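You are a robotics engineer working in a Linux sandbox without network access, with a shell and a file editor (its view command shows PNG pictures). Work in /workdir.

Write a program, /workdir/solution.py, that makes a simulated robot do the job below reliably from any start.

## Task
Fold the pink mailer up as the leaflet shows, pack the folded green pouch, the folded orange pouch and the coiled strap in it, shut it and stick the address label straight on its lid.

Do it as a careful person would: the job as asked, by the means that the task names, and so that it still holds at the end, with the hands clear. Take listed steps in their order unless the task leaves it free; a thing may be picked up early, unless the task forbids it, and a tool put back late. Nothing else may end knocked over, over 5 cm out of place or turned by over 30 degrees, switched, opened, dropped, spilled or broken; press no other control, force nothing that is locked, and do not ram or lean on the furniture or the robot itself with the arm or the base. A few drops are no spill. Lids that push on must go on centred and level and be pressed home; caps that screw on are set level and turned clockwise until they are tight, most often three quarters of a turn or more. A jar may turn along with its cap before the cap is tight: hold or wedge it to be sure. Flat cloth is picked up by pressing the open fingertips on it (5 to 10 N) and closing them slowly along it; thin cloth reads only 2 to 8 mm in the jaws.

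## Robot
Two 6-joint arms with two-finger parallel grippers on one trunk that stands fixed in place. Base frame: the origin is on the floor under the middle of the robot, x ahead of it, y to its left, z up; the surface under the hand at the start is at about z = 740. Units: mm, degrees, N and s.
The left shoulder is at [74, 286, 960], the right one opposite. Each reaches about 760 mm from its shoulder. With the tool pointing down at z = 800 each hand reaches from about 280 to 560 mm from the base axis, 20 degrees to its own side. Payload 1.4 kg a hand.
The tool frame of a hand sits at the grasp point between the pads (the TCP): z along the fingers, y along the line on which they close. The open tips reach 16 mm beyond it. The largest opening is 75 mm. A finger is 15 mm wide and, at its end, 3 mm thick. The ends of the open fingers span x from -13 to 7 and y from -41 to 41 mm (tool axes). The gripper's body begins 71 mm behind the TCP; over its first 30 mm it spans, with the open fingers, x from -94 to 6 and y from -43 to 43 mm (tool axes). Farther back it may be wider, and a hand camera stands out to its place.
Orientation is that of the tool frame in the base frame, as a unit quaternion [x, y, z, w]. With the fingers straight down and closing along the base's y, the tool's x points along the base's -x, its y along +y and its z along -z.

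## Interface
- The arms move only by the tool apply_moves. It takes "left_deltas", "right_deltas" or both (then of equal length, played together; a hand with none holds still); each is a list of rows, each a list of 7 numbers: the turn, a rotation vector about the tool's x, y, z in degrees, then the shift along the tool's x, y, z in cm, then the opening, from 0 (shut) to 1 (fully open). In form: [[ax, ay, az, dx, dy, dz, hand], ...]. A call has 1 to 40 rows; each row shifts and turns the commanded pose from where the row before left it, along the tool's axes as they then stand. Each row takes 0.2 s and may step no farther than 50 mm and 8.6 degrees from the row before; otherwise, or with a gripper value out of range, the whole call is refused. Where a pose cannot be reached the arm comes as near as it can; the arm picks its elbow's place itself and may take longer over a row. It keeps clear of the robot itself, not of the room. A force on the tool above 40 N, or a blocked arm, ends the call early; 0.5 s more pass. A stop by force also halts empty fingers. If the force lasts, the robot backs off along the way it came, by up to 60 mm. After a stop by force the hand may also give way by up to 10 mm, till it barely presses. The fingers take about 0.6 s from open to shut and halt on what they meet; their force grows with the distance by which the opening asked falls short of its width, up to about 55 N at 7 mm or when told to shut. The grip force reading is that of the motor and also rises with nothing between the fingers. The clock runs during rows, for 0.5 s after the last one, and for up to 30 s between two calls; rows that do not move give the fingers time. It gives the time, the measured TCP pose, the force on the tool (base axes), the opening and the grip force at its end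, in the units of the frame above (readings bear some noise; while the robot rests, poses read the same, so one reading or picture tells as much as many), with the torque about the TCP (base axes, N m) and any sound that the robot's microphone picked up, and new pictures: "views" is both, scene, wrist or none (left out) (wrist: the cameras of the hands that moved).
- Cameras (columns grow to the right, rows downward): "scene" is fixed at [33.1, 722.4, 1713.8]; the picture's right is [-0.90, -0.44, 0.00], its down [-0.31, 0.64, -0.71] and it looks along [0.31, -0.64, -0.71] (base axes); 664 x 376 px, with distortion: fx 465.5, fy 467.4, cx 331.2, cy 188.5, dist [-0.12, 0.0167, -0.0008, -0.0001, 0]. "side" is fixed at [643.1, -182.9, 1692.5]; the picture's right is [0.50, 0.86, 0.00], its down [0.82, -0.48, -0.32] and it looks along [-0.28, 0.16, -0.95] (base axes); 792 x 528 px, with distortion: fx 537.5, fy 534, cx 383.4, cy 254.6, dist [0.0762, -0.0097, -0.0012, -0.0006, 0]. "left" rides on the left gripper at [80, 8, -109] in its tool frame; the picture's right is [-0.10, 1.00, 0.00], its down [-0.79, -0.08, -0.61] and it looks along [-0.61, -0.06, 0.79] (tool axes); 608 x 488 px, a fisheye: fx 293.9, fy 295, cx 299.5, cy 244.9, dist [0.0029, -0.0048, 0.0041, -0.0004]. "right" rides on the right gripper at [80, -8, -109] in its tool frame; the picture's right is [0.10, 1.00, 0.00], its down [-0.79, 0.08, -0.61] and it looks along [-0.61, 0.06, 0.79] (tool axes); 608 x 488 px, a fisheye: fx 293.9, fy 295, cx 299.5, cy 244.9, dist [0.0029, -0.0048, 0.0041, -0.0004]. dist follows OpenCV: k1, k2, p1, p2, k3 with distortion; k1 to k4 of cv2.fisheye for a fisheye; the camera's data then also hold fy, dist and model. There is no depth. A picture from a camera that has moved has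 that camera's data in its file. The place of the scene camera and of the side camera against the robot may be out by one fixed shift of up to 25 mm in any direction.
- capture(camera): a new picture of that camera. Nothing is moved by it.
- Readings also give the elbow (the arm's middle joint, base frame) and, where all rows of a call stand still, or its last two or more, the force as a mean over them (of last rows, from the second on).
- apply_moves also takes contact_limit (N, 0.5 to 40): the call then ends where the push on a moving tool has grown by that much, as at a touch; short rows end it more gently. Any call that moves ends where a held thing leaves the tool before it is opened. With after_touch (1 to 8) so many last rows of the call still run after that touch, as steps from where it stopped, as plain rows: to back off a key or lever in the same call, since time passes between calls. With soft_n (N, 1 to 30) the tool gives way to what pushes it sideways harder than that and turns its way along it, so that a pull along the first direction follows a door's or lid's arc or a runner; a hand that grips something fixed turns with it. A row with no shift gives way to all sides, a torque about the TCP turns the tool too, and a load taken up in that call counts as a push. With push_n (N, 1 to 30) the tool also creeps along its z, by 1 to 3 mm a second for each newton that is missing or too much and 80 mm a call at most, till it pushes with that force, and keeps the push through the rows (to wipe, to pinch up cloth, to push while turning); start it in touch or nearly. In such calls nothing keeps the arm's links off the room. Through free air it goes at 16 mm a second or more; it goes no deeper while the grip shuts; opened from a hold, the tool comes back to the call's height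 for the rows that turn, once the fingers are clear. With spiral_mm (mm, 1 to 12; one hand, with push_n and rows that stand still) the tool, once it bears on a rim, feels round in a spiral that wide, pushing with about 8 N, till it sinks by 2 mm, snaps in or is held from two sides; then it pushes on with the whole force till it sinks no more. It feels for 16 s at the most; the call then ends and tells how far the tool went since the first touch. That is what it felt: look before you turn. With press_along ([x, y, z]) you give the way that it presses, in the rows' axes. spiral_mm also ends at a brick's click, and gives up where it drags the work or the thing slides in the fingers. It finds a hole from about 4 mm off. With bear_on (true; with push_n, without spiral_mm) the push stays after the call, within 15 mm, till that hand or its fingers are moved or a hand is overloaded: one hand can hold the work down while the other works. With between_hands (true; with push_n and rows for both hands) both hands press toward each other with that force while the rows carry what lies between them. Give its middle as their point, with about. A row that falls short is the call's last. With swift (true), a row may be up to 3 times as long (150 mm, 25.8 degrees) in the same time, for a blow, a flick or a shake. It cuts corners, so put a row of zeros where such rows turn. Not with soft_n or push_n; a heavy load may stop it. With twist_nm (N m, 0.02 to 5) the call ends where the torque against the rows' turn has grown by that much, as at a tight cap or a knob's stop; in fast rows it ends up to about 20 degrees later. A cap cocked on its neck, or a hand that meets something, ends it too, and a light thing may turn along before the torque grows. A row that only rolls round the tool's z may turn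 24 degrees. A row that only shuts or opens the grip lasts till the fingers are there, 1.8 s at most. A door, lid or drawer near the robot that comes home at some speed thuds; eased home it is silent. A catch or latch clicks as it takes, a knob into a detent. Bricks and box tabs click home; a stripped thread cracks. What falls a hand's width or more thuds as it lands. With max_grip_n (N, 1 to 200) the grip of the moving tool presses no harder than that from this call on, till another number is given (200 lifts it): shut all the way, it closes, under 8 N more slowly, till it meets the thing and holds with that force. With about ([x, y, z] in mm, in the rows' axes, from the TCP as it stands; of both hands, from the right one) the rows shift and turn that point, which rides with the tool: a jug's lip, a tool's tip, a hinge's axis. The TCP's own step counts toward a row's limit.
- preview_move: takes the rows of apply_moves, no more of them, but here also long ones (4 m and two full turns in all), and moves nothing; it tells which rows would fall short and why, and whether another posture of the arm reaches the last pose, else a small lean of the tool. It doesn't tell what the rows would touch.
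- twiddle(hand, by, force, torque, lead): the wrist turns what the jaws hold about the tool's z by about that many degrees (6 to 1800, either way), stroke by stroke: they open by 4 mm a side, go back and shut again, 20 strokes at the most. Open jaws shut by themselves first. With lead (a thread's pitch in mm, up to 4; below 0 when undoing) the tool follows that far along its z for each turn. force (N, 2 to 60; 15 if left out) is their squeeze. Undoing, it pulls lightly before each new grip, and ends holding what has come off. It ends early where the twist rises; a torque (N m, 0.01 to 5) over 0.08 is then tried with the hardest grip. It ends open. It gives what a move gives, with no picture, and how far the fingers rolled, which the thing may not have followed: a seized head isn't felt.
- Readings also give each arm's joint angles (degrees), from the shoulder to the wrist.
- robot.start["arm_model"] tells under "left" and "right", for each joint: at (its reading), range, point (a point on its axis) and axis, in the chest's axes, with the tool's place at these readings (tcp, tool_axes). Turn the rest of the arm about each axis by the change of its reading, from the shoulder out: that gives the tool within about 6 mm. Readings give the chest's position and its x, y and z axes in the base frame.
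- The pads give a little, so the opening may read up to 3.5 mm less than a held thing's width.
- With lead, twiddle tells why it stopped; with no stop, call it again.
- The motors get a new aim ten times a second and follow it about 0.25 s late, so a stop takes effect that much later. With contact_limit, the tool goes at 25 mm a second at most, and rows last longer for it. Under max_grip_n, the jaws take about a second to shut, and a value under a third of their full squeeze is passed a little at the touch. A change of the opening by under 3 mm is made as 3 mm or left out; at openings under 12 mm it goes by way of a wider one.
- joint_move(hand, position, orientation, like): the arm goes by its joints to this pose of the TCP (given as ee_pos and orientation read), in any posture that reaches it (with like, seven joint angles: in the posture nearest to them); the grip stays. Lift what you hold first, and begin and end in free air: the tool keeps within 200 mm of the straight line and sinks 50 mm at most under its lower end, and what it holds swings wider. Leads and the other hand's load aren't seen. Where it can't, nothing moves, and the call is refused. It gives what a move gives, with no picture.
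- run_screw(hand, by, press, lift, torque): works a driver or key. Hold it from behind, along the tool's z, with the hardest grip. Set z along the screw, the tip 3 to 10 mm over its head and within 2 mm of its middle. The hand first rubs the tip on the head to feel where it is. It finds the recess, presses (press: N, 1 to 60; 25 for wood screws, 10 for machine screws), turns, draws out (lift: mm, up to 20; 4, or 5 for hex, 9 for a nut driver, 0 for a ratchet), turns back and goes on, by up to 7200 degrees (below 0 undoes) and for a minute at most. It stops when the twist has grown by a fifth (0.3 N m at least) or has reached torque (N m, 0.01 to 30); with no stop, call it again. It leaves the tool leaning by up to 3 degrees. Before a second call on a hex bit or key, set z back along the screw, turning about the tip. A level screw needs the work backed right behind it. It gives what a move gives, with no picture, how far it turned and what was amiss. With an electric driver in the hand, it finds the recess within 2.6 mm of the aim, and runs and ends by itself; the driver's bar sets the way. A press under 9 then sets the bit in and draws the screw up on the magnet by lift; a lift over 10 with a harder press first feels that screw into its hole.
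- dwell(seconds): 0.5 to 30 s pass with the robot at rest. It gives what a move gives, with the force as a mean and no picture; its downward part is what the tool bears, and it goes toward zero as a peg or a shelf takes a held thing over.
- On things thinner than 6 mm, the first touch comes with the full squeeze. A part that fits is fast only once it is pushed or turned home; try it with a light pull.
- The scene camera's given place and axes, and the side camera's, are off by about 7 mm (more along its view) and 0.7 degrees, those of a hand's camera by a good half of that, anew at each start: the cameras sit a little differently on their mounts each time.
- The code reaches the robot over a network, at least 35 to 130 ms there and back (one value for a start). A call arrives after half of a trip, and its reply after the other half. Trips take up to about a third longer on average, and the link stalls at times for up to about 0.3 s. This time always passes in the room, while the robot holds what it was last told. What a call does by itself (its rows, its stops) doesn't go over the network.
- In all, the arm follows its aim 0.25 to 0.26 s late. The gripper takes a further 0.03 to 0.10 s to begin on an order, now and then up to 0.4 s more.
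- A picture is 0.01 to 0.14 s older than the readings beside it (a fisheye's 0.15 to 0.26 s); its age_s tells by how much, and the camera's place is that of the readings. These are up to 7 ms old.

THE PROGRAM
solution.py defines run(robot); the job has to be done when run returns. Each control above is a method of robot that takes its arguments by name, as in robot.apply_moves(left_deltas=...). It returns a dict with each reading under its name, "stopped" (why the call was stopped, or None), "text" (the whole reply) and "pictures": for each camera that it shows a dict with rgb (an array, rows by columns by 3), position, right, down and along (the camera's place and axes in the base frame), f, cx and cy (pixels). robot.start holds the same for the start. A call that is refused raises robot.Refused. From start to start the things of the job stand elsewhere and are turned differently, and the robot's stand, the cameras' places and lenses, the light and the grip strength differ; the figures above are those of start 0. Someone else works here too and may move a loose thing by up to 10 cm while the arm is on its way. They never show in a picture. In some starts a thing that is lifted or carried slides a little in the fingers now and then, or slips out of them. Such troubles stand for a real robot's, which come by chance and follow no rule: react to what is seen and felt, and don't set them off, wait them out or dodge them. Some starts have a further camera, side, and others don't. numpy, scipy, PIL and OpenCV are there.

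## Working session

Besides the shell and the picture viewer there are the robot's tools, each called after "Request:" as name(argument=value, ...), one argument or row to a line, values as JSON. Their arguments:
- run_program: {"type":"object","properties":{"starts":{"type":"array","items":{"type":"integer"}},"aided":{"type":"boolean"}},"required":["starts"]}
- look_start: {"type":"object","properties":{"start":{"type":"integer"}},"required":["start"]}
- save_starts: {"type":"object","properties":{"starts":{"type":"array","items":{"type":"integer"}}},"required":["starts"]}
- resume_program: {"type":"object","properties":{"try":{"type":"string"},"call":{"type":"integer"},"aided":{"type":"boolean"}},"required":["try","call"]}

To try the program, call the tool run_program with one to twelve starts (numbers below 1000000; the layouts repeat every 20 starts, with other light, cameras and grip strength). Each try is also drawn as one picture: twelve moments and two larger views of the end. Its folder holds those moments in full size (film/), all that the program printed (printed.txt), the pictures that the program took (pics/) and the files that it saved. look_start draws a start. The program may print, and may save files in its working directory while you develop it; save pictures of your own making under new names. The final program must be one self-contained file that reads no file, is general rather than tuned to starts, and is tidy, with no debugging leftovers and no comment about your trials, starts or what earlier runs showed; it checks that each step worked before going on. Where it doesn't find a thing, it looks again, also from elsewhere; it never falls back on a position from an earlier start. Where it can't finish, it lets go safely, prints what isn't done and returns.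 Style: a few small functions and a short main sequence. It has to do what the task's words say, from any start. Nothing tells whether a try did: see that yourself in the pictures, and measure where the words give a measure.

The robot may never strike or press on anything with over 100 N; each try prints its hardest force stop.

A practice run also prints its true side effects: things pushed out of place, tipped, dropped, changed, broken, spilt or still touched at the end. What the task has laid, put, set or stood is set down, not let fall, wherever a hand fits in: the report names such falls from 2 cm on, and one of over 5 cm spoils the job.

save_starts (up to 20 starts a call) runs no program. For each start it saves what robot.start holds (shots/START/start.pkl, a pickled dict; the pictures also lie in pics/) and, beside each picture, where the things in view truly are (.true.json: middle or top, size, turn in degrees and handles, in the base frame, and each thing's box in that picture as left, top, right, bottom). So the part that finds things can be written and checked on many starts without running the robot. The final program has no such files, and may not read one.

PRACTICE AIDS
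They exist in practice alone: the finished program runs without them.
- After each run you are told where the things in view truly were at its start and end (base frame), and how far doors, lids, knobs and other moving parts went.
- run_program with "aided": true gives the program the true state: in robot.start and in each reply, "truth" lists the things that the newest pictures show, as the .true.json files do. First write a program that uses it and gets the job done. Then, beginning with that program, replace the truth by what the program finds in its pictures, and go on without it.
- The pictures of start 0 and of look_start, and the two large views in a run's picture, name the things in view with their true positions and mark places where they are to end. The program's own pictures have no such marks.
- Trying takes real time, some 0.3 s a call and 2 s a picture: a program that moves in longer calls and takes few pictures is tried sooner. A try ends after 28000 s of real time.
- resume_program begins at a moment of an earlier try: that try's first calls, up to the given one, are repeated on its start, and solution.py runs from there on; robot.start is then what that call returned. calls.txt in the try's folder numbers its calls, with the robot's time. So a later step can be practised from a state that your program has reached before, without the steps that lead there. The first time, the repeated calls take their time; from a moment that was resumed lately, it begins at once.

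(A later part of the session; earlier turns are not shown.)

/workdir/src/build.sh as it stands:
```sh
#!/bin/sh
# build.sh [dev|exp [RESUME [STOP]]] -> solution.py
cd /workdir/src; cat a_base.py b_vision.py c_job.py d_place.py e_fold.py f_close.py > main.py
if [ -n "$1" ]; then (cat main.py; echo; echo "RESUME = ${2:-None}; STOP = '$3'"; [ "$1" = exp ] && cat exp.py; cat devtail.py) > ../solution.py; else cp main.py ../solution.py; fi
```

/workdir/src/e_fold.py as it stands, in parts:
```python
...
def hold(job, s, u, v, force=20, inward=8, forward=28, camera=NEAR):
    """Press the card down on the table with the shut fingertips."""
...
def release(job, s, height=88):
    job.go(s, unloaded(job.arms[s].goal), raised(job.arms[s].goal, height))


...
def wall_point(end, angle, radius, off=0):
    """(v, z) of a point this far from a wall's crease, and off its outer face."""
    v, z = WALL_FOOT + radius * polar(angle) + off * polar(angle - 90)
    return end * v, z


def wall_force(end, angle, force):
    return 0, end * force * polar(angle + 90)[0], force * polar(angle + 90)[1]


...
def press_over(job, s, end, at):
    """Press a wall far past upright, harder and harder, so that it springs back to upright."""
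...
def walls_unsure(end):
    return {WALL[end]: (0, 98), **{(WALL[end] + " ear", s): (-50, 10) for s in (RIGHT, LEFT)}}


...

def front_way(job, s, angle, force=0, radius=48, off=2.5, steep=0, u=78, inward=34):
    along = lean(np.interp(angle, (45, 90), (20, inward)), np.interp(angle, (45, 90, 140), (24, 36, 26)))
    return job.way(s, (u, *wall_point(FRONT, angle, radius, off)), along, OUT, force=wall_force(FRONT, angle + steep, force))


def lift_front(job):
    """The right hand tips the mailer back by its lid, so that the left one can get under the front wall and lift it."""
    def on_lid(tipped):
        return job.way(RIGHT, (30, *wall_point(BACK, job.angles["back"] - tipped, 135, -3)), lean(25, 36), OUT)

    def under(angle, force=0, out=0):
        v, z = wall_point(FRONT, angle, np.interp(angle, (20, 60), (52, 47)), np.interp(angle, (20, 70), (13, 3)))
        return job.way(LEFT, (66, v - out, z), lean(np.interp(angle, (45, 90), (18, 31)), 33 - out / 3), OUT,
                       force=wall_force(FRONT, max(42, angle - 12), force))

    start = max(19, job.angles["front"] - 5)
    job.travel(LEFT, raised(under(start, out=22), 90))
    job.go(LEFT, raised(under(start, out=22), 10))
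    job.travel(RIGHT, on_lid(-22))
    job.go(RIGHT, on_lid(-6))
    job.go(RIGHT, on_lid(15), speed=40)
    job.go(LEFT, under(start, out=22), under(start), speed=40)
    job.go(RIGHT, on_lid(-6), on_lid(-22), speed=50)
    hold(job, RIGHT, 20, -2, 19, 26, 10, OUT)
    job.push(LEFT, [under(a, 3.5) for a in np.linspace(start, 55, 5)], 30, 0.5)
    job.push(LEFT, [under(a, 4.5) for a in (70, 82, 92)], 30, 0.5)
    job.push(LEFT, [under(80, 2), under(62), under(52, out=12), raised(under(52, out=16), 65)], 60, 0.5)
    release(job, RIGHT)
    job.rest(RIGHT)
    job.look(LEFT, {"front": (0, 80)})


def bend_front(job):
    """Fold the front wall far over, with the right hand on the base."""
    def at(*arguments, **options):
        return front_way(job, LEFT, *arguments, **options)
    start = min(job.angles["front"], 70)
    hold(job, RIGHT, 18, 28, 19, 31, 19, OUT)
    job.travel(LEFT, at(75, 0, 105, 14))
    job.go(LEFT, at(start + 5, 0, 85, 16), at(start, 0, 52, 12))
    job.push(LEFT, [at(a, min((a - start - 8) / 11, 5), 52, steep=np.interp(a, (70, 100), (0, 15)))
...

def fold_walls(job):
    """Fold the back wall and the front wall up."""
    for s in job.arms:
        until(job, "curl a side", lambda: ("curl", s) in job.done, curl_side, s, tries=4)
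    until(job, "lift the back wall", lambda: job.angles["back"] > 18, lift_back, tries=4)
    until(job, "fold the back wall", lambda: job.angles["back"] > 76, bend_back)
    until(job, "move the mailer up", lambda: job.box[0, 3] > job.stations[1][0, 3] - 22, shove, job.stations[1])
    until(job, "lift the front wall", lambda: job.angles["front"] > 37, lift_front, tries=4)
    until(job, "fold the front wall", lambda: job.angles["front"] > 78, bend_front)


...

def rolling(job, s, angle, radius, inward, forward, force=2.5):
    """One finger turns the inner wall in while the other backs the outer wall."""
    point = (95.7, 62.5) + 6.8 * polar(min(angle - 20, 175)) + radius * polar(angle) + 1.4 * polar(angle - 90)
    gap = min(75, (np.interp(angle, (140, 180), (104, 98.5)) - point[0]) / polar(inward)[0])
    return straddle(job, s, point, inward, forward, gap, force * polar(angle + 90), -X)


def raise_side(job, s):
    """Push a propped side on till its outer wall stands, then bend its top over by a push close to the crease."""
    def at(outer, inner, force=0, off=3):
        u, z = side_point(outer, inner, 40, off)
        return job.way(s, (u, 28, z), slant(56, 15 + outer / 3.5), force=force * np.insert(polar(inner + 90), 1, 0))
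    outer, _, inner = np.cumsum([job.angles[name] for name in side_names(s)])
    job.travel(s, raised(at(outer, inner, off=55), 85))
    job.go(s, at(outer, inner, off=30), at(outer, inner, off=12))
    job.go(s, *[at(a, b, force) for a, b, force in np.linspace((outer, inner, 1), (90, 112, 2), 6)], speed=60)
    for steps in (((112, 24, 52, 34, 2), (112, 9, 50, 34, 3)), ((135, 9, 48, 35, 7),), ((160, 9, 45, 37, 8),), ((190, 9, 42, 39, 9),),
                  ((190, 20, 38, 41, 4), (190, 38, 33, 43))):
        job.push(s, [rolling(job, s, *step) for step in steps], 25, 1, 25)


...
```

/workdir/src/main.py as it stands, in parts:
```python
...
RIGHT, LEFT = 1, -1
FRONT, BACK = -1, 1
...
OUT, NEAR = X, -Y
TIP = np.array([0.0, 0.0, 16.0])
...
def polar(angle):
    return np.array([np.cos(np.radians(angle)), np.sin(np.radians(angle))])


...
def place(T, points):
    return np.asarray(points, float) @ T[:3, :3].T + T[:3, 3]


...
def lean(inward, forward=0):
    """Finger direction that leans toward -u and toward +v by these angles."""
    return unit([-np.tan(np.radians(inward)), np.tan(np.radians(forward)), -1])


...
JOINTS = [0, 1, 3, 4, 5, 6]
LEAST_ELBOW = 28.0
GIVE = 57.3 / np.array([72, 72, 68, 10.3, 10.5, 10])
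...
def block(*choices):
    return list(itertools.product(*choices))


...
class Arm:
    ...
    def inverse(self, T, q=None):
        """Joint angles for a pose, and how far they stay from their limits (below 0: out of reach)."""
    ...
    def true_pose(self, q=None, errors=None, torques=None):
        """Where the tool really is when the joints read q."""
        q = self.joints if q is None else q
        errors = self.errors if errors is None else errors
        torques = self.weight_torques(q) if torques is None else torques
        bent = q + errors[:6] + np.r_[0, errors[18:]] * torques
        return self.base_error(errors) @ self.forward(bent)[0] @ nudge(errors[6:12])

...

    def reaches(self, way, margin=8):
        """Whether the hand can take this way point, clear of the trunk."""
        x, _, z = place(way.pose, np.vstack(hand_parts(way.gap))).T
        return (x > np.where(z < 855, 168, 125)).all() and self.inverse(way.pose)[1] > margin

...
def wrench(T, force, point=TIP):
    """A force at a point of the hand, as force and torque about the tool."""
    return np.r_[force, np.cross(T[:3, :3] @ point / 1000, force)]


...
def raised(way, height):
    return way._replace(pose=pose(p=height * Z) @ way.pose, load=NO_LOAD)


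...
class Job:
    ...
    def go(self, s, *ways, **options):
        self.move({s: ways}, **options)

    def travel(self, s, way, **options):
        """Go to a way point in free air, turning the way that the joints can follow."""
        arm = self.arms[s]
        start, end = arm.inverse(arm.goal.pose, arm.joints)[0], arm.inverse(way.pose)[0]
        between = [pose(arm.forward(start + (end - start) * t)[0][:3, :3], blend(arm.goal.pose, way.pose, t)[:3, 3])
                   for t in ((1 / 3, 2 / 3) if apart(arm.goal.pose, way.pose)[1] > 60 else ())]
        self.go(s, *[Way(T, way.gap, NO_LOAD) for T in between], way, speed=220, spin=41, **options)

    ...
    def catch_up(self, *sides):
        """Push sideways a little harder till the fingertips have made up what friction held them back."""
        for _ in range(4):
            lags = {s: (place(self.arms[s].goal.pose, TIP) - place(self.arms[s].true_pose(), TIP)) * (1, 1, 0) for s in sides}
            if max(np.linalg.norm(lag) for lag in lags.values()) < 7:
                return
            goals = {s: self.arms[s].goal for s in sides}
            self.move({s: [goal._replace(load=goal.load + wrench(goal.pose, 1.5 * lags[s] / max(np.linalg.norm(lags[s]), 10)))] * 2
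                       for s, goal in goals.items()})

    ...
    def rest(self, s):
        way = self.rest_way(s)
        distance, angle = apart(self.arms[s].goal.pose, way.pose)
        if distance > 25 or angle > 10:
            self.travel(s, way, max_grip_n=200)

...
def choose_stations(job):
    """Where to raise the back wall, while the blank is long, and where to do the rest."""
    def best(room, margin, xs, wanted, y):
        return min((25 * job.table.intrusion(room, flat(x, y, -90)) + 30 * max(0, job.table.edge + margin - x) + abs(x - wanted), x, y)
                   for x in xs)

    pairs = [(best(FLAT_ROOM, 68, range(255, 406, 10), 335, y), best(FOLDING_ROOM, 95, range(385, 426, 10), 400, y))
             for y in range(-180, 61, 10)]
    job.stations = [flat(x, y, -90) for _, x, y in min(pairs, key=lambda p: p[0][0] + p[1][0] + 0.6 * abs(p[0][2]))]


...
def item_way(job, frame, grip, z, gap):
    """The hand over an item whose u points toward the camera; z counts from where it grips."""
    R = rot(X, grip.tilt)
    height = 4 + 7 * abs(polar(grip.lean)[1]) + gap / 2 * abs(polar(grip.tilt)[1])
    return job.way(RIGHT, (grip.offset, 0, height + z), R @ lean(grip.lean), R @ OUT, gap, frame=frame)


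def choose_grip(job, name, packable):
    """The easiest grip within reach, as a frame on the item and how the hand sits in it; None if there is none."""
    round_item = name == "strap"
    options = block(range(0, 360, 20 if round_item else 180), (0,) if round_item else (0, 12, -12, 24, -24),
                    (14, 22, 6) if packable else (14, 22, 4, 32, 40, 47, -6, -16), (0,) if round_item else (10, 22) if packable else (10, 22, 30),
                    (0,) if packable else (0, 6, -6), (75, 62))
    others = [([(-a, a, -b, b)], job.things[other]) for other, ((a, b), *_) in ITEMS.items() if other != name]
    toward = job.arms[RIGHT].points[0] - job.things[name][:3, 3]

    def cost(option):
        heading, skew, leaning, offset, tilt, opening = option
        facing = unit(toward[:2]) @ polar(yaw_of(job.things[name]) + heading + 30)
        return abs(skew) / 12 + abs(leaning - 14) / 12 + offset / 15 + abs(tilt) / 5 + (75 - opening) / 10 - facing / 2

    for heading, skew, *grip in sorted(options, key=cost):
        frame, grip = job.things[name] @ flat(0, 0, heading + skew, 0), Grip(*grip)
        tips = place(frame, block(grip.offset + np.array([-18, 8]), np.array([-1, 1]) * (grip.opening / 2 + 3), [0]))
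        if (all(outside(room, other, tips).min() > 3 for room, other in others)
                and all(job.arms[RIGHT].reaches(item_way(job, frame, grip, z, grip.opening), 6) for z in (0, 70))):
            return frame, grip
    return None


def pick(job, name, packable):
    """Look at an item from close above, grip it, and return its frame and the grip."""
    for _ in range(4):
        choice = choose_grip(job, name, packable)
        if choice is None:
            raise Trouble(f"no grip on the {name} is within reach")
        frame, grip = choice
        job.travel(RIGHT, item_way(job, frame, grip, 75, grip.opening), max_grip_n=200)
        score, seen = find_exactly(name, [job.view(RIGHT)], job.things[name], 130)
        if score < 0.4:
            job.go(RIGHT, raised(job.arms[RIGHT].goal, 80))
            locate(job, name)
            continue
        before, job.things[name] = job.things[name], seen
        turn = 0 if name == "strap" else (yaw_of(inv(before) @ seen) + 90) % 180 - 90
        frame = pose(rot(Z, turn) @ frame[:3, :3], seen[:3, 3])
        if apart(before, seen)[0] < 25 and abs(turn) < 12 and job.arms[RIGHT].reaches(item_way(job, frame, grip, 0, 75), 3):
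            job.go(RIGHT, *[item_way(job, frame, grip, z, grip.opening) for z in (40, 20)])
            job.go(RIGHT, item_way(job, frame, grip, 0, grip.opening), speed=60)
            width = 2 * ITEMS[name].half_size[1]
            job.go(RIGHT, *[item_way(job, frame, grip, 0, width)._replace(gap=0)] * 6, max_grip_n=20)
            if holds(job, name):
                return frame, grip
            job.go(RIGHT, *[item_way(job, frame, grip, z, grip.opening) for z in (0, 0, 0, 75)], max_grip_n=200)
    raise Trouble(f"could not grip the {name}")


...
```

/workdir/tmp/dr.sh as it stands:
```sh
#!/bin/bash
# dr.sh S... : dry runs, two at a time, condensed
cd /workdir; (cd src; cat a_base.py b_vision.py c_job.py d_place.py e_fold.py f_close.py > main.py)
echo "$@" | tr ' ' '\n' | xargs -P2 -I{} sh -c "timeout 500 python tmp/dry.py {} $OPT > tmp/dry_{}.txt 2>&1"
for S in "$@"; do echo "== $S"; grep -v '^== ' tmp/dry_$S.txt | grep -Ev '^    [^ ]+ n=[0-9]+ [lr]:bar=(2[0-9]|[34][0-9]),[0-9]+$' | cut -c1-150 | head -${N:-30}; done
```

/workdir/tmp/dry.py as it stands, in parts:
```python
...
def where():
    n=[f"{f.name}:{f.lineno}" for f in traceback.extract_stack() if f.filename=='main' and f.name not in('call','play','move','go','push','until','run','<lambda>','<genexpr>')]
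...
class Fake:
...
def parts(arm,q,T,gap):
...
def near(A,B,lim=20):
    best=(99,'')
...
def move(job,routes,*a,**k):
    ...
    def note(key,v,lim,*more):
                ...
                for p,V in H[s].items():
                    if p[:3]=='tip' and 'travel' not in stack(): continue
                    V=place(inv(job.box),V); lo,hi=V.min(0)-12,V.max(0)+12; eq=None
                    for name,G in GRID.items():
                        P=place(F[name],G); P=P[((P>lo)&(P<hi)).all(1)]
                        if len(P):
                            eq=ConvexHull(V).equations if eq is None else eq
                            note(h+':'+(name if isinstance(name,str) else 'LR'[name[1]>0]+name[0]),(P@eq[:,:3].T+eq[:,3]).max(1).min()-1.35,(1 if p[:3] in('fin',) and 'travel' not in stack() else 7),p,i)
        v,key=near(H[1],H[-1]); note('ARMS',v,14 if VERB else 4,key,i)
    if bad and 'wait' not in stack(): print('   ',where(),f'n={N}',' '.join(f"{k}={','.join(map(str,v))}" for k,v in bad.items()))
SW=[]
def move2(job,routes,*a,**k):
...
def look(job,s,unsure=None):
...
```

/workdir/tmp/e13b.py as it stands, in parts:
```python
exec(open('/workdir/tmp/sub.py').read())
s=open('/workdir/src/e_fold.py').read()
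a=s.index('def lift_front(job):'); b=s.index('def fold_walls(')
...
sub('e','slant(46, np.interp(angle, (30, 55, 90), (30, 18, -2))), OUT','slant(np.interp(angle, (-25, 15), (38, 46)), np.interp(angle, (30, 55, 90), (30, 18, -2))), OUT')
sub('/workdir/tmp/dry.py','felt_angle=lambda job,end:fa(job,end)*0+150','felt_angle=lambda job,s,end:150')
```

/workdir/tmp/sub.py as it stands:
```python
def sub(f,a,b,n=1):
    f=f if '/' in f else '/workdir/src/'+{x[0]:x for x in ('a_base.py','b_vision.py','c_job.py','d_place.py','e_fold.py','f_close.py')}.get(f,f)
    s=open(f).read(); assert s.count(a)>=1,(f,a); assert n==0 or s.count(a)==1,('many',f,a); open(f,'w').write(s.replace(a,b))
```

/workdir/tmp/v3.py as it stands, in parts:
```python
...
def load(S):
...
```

```bash
cd /workdir; cat > tmp/e1.py <<'E'
exec(open('/workdir/tmp/sub.py').read())
s=open('src/e_fold.py').read()
a=s.index('def front_way('); b=s.index('def fold_walls')
s=s[:a]+'''def front_way(job, s, angle, force=0, radius=48, off=2.5, steep=0, u=78, inward=34):
    """A finger on the front wall; it pushes a little toward the middle, so that the mailer does not turn."""
    point = (u, *wall_point(FRONT, angle, radius, off))
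    forward = min(np.interp(angle, (45, 90, 140), (33, 36, 26)), (place(job.box, point * np.array([s, 1, 1]))[0] - 205) / 2.4)
    push = wall_force(FRONT, angle + steep, force) - force * np.interp(angle, (105, 130), (0.3, 0)) * X
    return job.way(s, point, lean(np.interp(angle, (45, 90), (18, inward)), forward), OUT, force=push)


def under_front(job, angle, force=0, out=0, radius=None):
    """The left finger under the front wall's edge, with its tip on the wall once that is steep enough."""
    radius = radius or np.interp(angle, (20, 60), (53, 50))
    return front_way(job, LEFT, angle, force, radius + out, np.interp(angle, (20, 70), (12, 2.5)) + out / 3,
                     np.interp(angle, (20, 55, 70, 100), (37, 2, -5, 12)), np.interp(angle, (90, 120), (70, 78)), 32)


def lift_front(job):
    """The right hand tips the mailer back by its lid, so that the left one can get under the front wall and lift it."""
    def on_lid(tipped, radius=215):
        return job.way(RIGHT, (12, *wall_point(BACK, job.angles["back"] - tipped, radius, -3)), lean(25, 40), OUT)

    def prop(out, z, press=0):
        way = under_front(job, 20, out=out, radius=46)
        return raised(way, z + 1)._replace(load=wrench(way.pose, -press * Z))

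    job.travel(LEFT, prop(30, 90))
    job.go(LEFT, prop(30, 12))
    job.travel(RIGHT, on_lid(-16))
    job.go(RIGHT, on_lid(-5))
    job.go(RIGHT, on_lid(8, 206), on_lid(19, 196), speed=45)
    job.go(LEFT, prop(28, 4), prop(0, 4), prop(0, 0, 5), speed=40)
    job.go(RIGHT, on_lid(-5, 205), on_lid(-24, 190), speed=60)
    hold(job, RIGHT, 20, -2, 21, 26, 10, OUT)
    job.push(LEFT, [under_front(job, a, force) for a, force in ((20, 4.8), (32, 4.6), (44, 4.4), (56, 4.4))], 30, 0.7)
    job.push(LEFT, [under_front(job, a, 4.8) for a in (70, 82, 92)], 30, 0.7)
    job.push(LEFT, [under_front(job, 80, 2), under_front(job, 62), under_front(job, 45, out=16),
                    raised(under_front(job, 45, out=20), 65)], 60, 0.5)
    release(job, RIGHT)
    job.rest(RIGHT)
    job.look(LEFT, {"front": (0, 80)})


def bend_front(job):
    """Fold the front wall far over, with the right hand on the base."""
    def at(*arguments, **options):
        return front_way(job, LEFT, *arguments, **options)
    start = min(job.angles["front"], 70)
    hold(job, RIGHT, 18, 28, 21, 31, 19, OUT)
    job.travel(LEFT, at(75, 0, 105, 14))
    job.go(LEFT, at(start + 5, 0, 85, 18), at(start, 0, 54, 16))
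    job.push(LEFT, [under_front(job, a, min((a - start - 4) / 11, 5), radius=53) for a in np.linspace(start + 10, 135, 9)], share=0.7)
    press_over(job, LEFT, FRONT, lambda angle, force: at(angle, force, off=1.5, steep=15))
    job.go(LEFT, at(140, 5), at(120, 2), at(100), at(80), at(70), at(70, 0, 100, 10), speed=60)
    release(job, RIGHT)
    job.rest(RIGHT)
    job.look(LEFT, walls_unsure(FRONT))


'''+s[b:]
open('src/e_fold.py','w').write(s)
sub('e','lambda: job.angles["front"] > 37, lift_front, tries=4','lambda: job.angles["front"] > 33, lift_front, tries=4')
sub('e','job.stations[1][0, 3] - 22, shove','job.stations[1][0, 3] - 16, shove')
sub('e','''def rolling(job, s, angle, radius, inward, forward, force=2.5):''','''def rolling(job, s, angle, radius, inward, forward, force=2.5, steep=0):''')
sub('e','force * polar(angle + 90), -X)','force * polar(angle + 90 + steep), -X)')
sub('e','''    for steps in (((112, 24, 52, 34, 2), (112, 9, 50, 34, 3)), ((135, 9, 48, 35, 7),), ((160, 9, 45, 37, 8),), ((190, 9, 42, 39, 9),),
''','''    job.push(s, [rolling(job, s, 112, 24, 52, 34, 2, 35), rolling(job, s, 112, 9, 50, 34, 3, 35)], 25, 1, 25)
    job.catch_up(s)
    for steps in (((135, 9, 48, 35, 7, 12),), ((160, 9, 45, 37, 8, 5),), ((190, 9, 42, 39, 9),),
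''')
sub('c','''"""Push sideways a little harder till''','''"""Push a little harder till''')
sub('c','''{s: (place(self.arms[s].goal.pose, TIP) - place(self.arms[s].true_pose(), TIP)) * (1, 1, 0) for s in sides}''','''{s: place(self.arms[s].goal.pose, TIP) - place(self.arms[s].true_pose(), TIP) for s in sides}''')
sub('d',"+ 0.6 * abs(p[0][2]))]","+ np.interp(p[0][2], (-180, -120, 0, 60), (430, 72, 0, 36)))]")
sub('a','LEAST_ELBOW = 28.0','LEAST_ELBOW = 15.0')
sub('a','''    def reaches(self, way, margin=8):
        """Whether the hand can take this way point, clear of the trunk."""''','''    def reaches(self, way, margin=8, elbow=33):
        """Whether the hand can take this way point, clear of the trunk and with the elbow bent."""''')
sub('a','''        return (x > np.where(z < 855, 168, 125)).all() and self.inverse(way.pose)[1] > margin''','''        q, room = self.inverse(way.pose)
        return (x > np.where(z < 855, 168, 125)).all() and room > margin and q[2] > elbow''')
sub('d','(grip.offset, 0, height + z)','(grip.offset + 4 - grip.lean / 4.5, 0, height + z)')
sub('d','    for heading, skew, *grip in sorted(options, key=cost):','    for elbow, (heading, skew, *grip) in block((33,) if packable else (33, 0), sorted(options, key=cost)):')
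sub('d','item_way(job, frame, grip, z, grip.opening), 6) for z in (0, 70))):','item_way(job, frame, grip, z, grip.opening), 5, elbow) for z in (0, 70))):')
sub('d','reaches(item_way(job, frame, grip, 0, 75), 3):','reaches(item_way(job, frame, grip, 0, 75), 2, 0):')
sub('/workdir/tmp/dry.py',"        v,key=near(H[1],H[-1]); note('ARMS',v,14 if VERB else 4,key,i)","""        v,key=near(H[1],H[-1]); note('ARMS',v,14 if VERB else 4,key,i)
        if any(w.load.any() for w,q in now.values()):
            C={s:parts(job.arms[s],q,job.arms[s].forward(q)[0],w.gap) for s,(w,q) in now.items()}; v,key=near(C[1],C[-1]); note('CMD',v,6,key,i)""")
E
python tmp/e1.py; OPT=hits N=170 bash tmp/dr.sh 7 0 | grep -E "==|lift_front|bend_front|CMD|ARMS|ik=|set_aside|->|time|Stop|Error"
```

```text
== 7
  67 58 set_aside orange pouch (365,87,-69)
   -> (432,-324,-154)
  80 70 set_aside green pouch (365,87,-69)
   -> (504,-414,-164)
  94 82 set_aside strap (365,87,-69)
   -> (324,-330,-126)
    lift_front:1494 n=11 r:tuck=-14,fin+1,10
    lift_front:1496 n=13 r:tuck=-12,fin+1,0
    bend_front:1517 n=14 l:front=-2,fin-1,4 l:Lfront ear=-1,fin-1,4
time 895 calls 542 cpu 25
== 0
  67 58 set_aside orange pouch (314,15,-102)
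   -> (342,-474,178)
  80 70 set_aside green pouch (314,15,-102)
   -> (468,-474,-173)
  94 82 set_aside strap (314,15,-102)
   -> (402,-564,172)
    curl_side:1353>uncurl:1345 n=11 l:ik=-13,j3,10
    curl_side:1356>rest:798>travel:744 n=14 l:ik=-2,j3,0
    lift_back:1417>curl:1329>travel:744 n=5 l:ik=-5,j2,4
    lift_back:1417>curl:1331 n=2 l:ik=-1,j2,0
    lift_back:1417>curl:1332 n=10 l:ik=-1,j2,0
    lift_front:1494 n=11 r:tuck=-14,fin+1,10
    lift_front:1496 n=13 r:tuck=-12,fin+1,0
    lift_front:1498 n=12 l:bar=37,2 CMD=-1,body|fin+1,2
    bend_front:1517 n=14 l:front=-2,fin-1,4 l:Lfront ear=-1,fin-1,4
    fold_ears:1574>fold_ear:1560 n=10 r:ik=1,j5,9
    roll_side:1704>true_up_walls:1597 n=3 r:ik=4,j2,2
    crease_tuck:1775 n=12 l:front=-1,fin+1,0 r:ik=-2,j3,11 r:Rwing=-2,fin+1,11
time 898 calls 542 cpu 25
```

```bash
cd /workdir && sh src/build.sh dev && wc -l src/*.py solution.py && python -c "import ast;ast.parse(open('solution.py').read())" && cat src/devtail.py
```

```text
   332 src/a_base.py
   274 src/b_vision.py
   362 src/c_job.py
   304 src/d_place.py
   254 src/devtail.py
   455 src/e_fold.py
    18 src/exp.py
   312 src/f_close.py
  2039 src/main.py
  2295 solution.py
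  6645 total
import functools, glob, os, pickle, sys, time, traceback, types

np.set_printoptions(precision=1, suppress=True, linewidth=250)
LOG, TRACE = open("log.txt", "w", buffering=1), open("trace.txt", "w", buffering=1)
D = types.SimpleNamespace(calls=0, truth={}, fresh={}, depth=0, job=None, stage=0, last={}, shown={})
FINE = True
TRUE_NAMES = {"green pouch": "folded green pouch", "orange pouch": "folded orange pouch", "strap": "coiled strap", "label": "address label", "mailer": "pink mailer"}


def log(*a):
    line = f"{D.calls:3d} {D.job.reading['time_s']:5.0f} " + " " * D.depth + " ".join(map(str, a))
    print(line, file=LOG); print(line, file=TRACE)


def tname(n):
    n = n.replace('pink mailer ', ''); s = 1 if n.startswith('right ') else -1 if n.startswith('left ') else 0
    if s:
        n = n.split(' ', 1)[1]
        return ({'outer wall': 'outer', 'wall top': 'top', 'inner wall': 'inner', 'lid wing': 'wing'}.get(n, n), s)
    return {'front wall': 'front', 'back wall': 'back', 'tuck flap': 'tuck'}.get(n, n)


def short(k):
    if isinstance(k, tuple):
        return "RL"[k[1] < 0] + {'outer': 'out', 'inner': 'inn', 'front ear': 'fe', 'back ear': 'be'}.get(k[0], k[0])
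    return k


def true_angles(T):
    return {tname(n): t['now'] for n, t in T.items() if 'now' in t and tname(n) in FLAT}


def true_frame(name):
    t = D.truth.get(TRUE_NAMES[name])
    return t and flat(*t['centre'][:2], t['yaw'])


def xyy(T):
    return f"({T[0,3]:.0f},{T[1,3]:.0f},{yaw_of(T):.0f})"


def state():
    job, A, fresh = D.job, true_angles(D.truth), true_angles(D.fresh)
    M = true_frame("mailer")
    text = xyy(job.box) + (" err" + xyy(inv(M) @ job.box) if M is not None else "")
    for k in CREASES:
        e, t = job.angles[k], fresh.get(k)
        now = (round(e / 3), None if t is None else round(t / 3))
        if (abs(e) > 1 or t and abs(t) > 1) and (D.shown.get(k) != now) and not (k in job.fixed and (t is None or abs(t - e) < 5)):
            text += f" {short(k)}={e:.0f}" + ("" if t is None or abs(t - e) < 3 else f"[{t:.0f}]")
        D.shown[k] = now
    return text


def wrap(owner, name):
    def deco(f):
        old = owner[name] if isinstance(owner, dict) else getattr(owner, name)
        new = functools.wraps(old)(lambda *a, **k: f(old, *a, **k))
        owner.__setitem__(name, new) if isinstance(owner, dict) else setattr(owner, name, new)
    return deco


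def caller():
    names = [f"{f.name}:{f.lineno}" for f in traceback.extract_stack() if f.name not in ("caller", "<lambda>", "_", "call", "play", "move", "go", "push", "step_log")]
    return ">".join(names[-2:]) if names[-1].split(":")[0] in ("travel", "wait", "hold", "release", "curl", "uncurl", "grab", "ungrab") else names[-1]


@wrap(Job, "call")
def _(old, job, control, **k):
    D.calls += 1
    try:
        r = old(job, control, **k)
    except Trouble:
        D.calls -= 1
        raise
    D.fresh = {t['name']: t for t in r.get('truth') or []}
    D.truth.update(D.fresh)
    extra = [l[:230] for l in r['text'].split('\n') if l and not l.startswith(('time_s', 'left_', 'right_', 'chest', 'left joints allow', 'right joints allow', 'stops so far'))]
    if extra and control == "apply_moves":
        log("..", caller(), extra)
    if control == "apply_moves" and job.box is not None:
        text = f"{D.calls:3d} {r['time_s']:5.0f}      > {caller()}"
        for s, arm in job.arms.items():
            if arm.name + "_deltas" in k:
                T, G = inv(job.box) @ arm.true_pose(), inv(job.box) @ arm.goal.pose
                text += (f" | {arm.name[0]} {place(T, TIP).round()} e{(place(T, TIP) - place(G, TIP)).round()} {apart(T, G)[1]:.0f}d"
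                         f" F{(job.box[:3, :3].T @ r[arm.name + '_ft_force']).round()} g{r[arm.name + '_finger_gap']}")
        now = {short(k): round(a, 1) if short(k)[1:] in ("top", "inn", "out") and FINE and ("roll" in caller() or "exper" in caller() or "seat" in caller() or "raise_" in caller()) else round(a) for k, a in true_angles(D.fresh).items()}
        m = D.fresh.get("pink mailer")
        if m:
            now["box"] = (round(m['centre'][0]), round(m['centre'][1]), round(m['yaw']), round(m['tilt']))
        text += " | " + " ".join(f"{k}={v}" for k, v in now.items() if D.last.get(k, 0) != v)
        D.last.update(now)
        print(text.replace(". ", " ").replace(".]", "]").replace("  ", " "), file=TRACE)
    return r


def keep(view, tag):
    job = D.job
    picture = {k: v for k, v in view.picture.items() if k != "rgb"}
    cv2.imwrite(f"v{D.calls:03d}_{tag}.jpg", view.picture["rgb"][..., ::-1], [cv2.IMWRITE_JPEG_QUALITY, 95, cv2.IMWRITE_JPEG_SAMPLING_FACTOR, cv2.IMWRITE_JPEG_SAMPLING_FACTOR_444])
    pickle.dump(dict(picture=picture, camera=view.camera, clear=np.packbits(view.clear), box=job.box, angles=job.angles, fixed=job.fixed,
                     truth=D.truth, things=job.things, where=caller()), open(f"v{D.calls:03d}_{tag}.pkl", "wb"))


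@wrap(Job, "view")
def _(old, job, s):
    view = old(job, s)
    keep(view, job.arms[s].name)
    return view


@wrap(Job, "look")
def _(old, job, *a, **k):
    old(job, *a, **k)
    log("look", state())


@wrap(Job, "let_go")
def _(old, job):
    for name, view in zip(("scene", "side"), job.fixed_views()):
        keep(view, name)
    old(job)


@wrap(globals(), "fit_outline")
def _(old, *a):
    out = old(*a)
    (log if out[4] < 0.7 or out[3] < 61 else lambda *a: print(*a, file=TRACE))("fit", out[3], round(out[4], 2), xyy(out[1]))
    return out


@wrap(globals(), "solve_errors")
def _(old, job, sightings):
    out = old(job, sightings)
    log("solve", out[-11:], state(), *[(arm.camera @ inv(arm.mount))[:3, 3] for arm in job.arms.values()])
    return out


@wrap(globals(), "find")
def _(old, name, views, plane, radius, step, *a):
    score, T = old(name, views, plane, radius, step, *a)
    M = true_frame(name)
    D.found = f"{name} {score:.2f} {xyy(T)}" + ("" if M is None else " err" + xyy(inv(M) @ T))
    if radius > 10:
        (log if name in ("mailer", "label") or radius > 200 or score < 0.45 else lambda *a: print(*a, file=TRACE))("find", D.found)
    else:
        print("fine", D.found, file=TRACE)
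    return score, T


@wrap(globals(), "choose_stations")
def _(old, job):
    old(job)
    log("stations", *map(xyy, job.stations))


@wrap(globals(), "pick")
def _(old, *a):
    frame, grip = old(*a)
    log("picked", D.found, xyy(frame), tuple(grip), D.job.gap(RIGHT))
    return frame, grip


def save():
    robot, D.job.robot = D.job.robot, None
    D.job.reading = {k: v for k, v in D.job.reading.items() if k != "pictures"}
    pickle.dump((D.job, D.stage, D.truth), open(f"state{D.calls:03d}.pkl", "wb"))
    D.job.robot = robot


def step_log(old, job, *a, **k):
    if D.depth == 0:
        save()
    log(old.__name__.upper(), *[x for x in a if isinstance(x, (int, str))])
    D.depth += 1
    try:
        return old(job, *a, **k)
    except Trouble as trouble:
        log("TROUBLE", trouble)
        raise
    finally:
        D.depth -= 1


for _name in DEV_STEPS if "DEV_STEPS" in globals() else """calibrate set_aside slide_blank curl_side lift_back bend_back shove lift_front bend_front fold_ears prop_side roll_side seat_side
        pack_item fold_wing drag crease_tuck bend_tuck shut_lid push_mailer stick_label""".split():
    if _name in globals():
        wrap(globals(), _name)(step_log)


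def staged(k, stage):
    @functools.wraps(stage)
    def go(job):
        D.stage = k
        save()
        if stage.__name__ == STOP:
            raise Trouble("dev stop")
        stage(job)
    return go


_module = sys.modules["sol"] = types.ModuleType("sol")
_module.__dict__.update(globals())
for _class in (Job, Arm, View, Table, Way):
    _class.__module__ = "sol"
STAGES = tuple(staged(k, stage) for k, stage in enumerate(STAGES))
_run, _Job = run, Job


def run(robot):
    global Job, STAGES
    start = int(re.search(r"start(\d+)", os.getcwd()).group(1))
    if "arm_model" in robot.start and robot.start["time_s"] < 0.05:
        pickle.dump(robot.start, open("start.pkl", "wb"))
        D.job = _Job(robot)
        D.truth.update({t['name']: t for t in robot.start.get('truth') or []})
    else:
        for name in sorted(glob.glob(f"/workdir/runs/*_start{start}/log.txt"))[::-1] if not RESUME else ():
            calls = [int(w[0]) for w in map(str.split, open(name)) if len(w) > 2 and w[0].isdigit() and w[1].isdigit() and abs(int(w[1]) - robot.start["time_s"]) < 2]
            files = [name[:-7] + f"state{c:03d}.pkl" for c in set(calls)]
            files = [f for f in files if os.path.exists(f) and np.allclose(pickle.load(open(f, "rb"))[0].reading["right_ee_pos"], robot.start["right_ee_pos"], atol=0.6)]
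            if files:
                break
        if RESUME:
            name = f"/workdir/runs/{RESUME[0]:03d}_start{start}/log.txt"
            files = [f for f in sorted(glob.glob(name[:-7] + "state*.pkl")) if int(f[-7:-4]) <= RESUME[1]][-1:]
        D.calls = RESUME[1] if RESUME else int(files[0][-7:-4])
        D.job, D.stage, D.truth = pickle.load(open(files[0], "rb"))
        first = pickle.load(open(name[:-7] + "start.pkl", "rb"))
        pickle.dump(first, open("start.pkl", "wb"))
        robot.start["pictures"] = first["pictures"]
        D.job.robot, STAGES = robot, STAGES[D.stage:]
        if RESUME:
            job = D.job
            job.reading = robot.start
            job.call("dwell", seconds=0.5)
            for s, arm in job.arms.items():
                job.take_bearings(arm)
                arm.gap = min(75, job.gap(s))
                arm.goal = Way(arm.true_pose(), arm.gap, NO_LOAD)
        if "experiment" in globals():
            STAGES = (experiment,)
    Job = lambda robot: D.job
    t0 = time.process_time()
    try:
        _run(robot)
    except SystemExit:
        pass
    except Exception:
        log(traceback.format_exc())
        print("CRASH", traceback.format_exc()[-300:])
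    save()
    log("END cpu", round(time.process_time() - t0), state() if D.job.box is not None else "")
```

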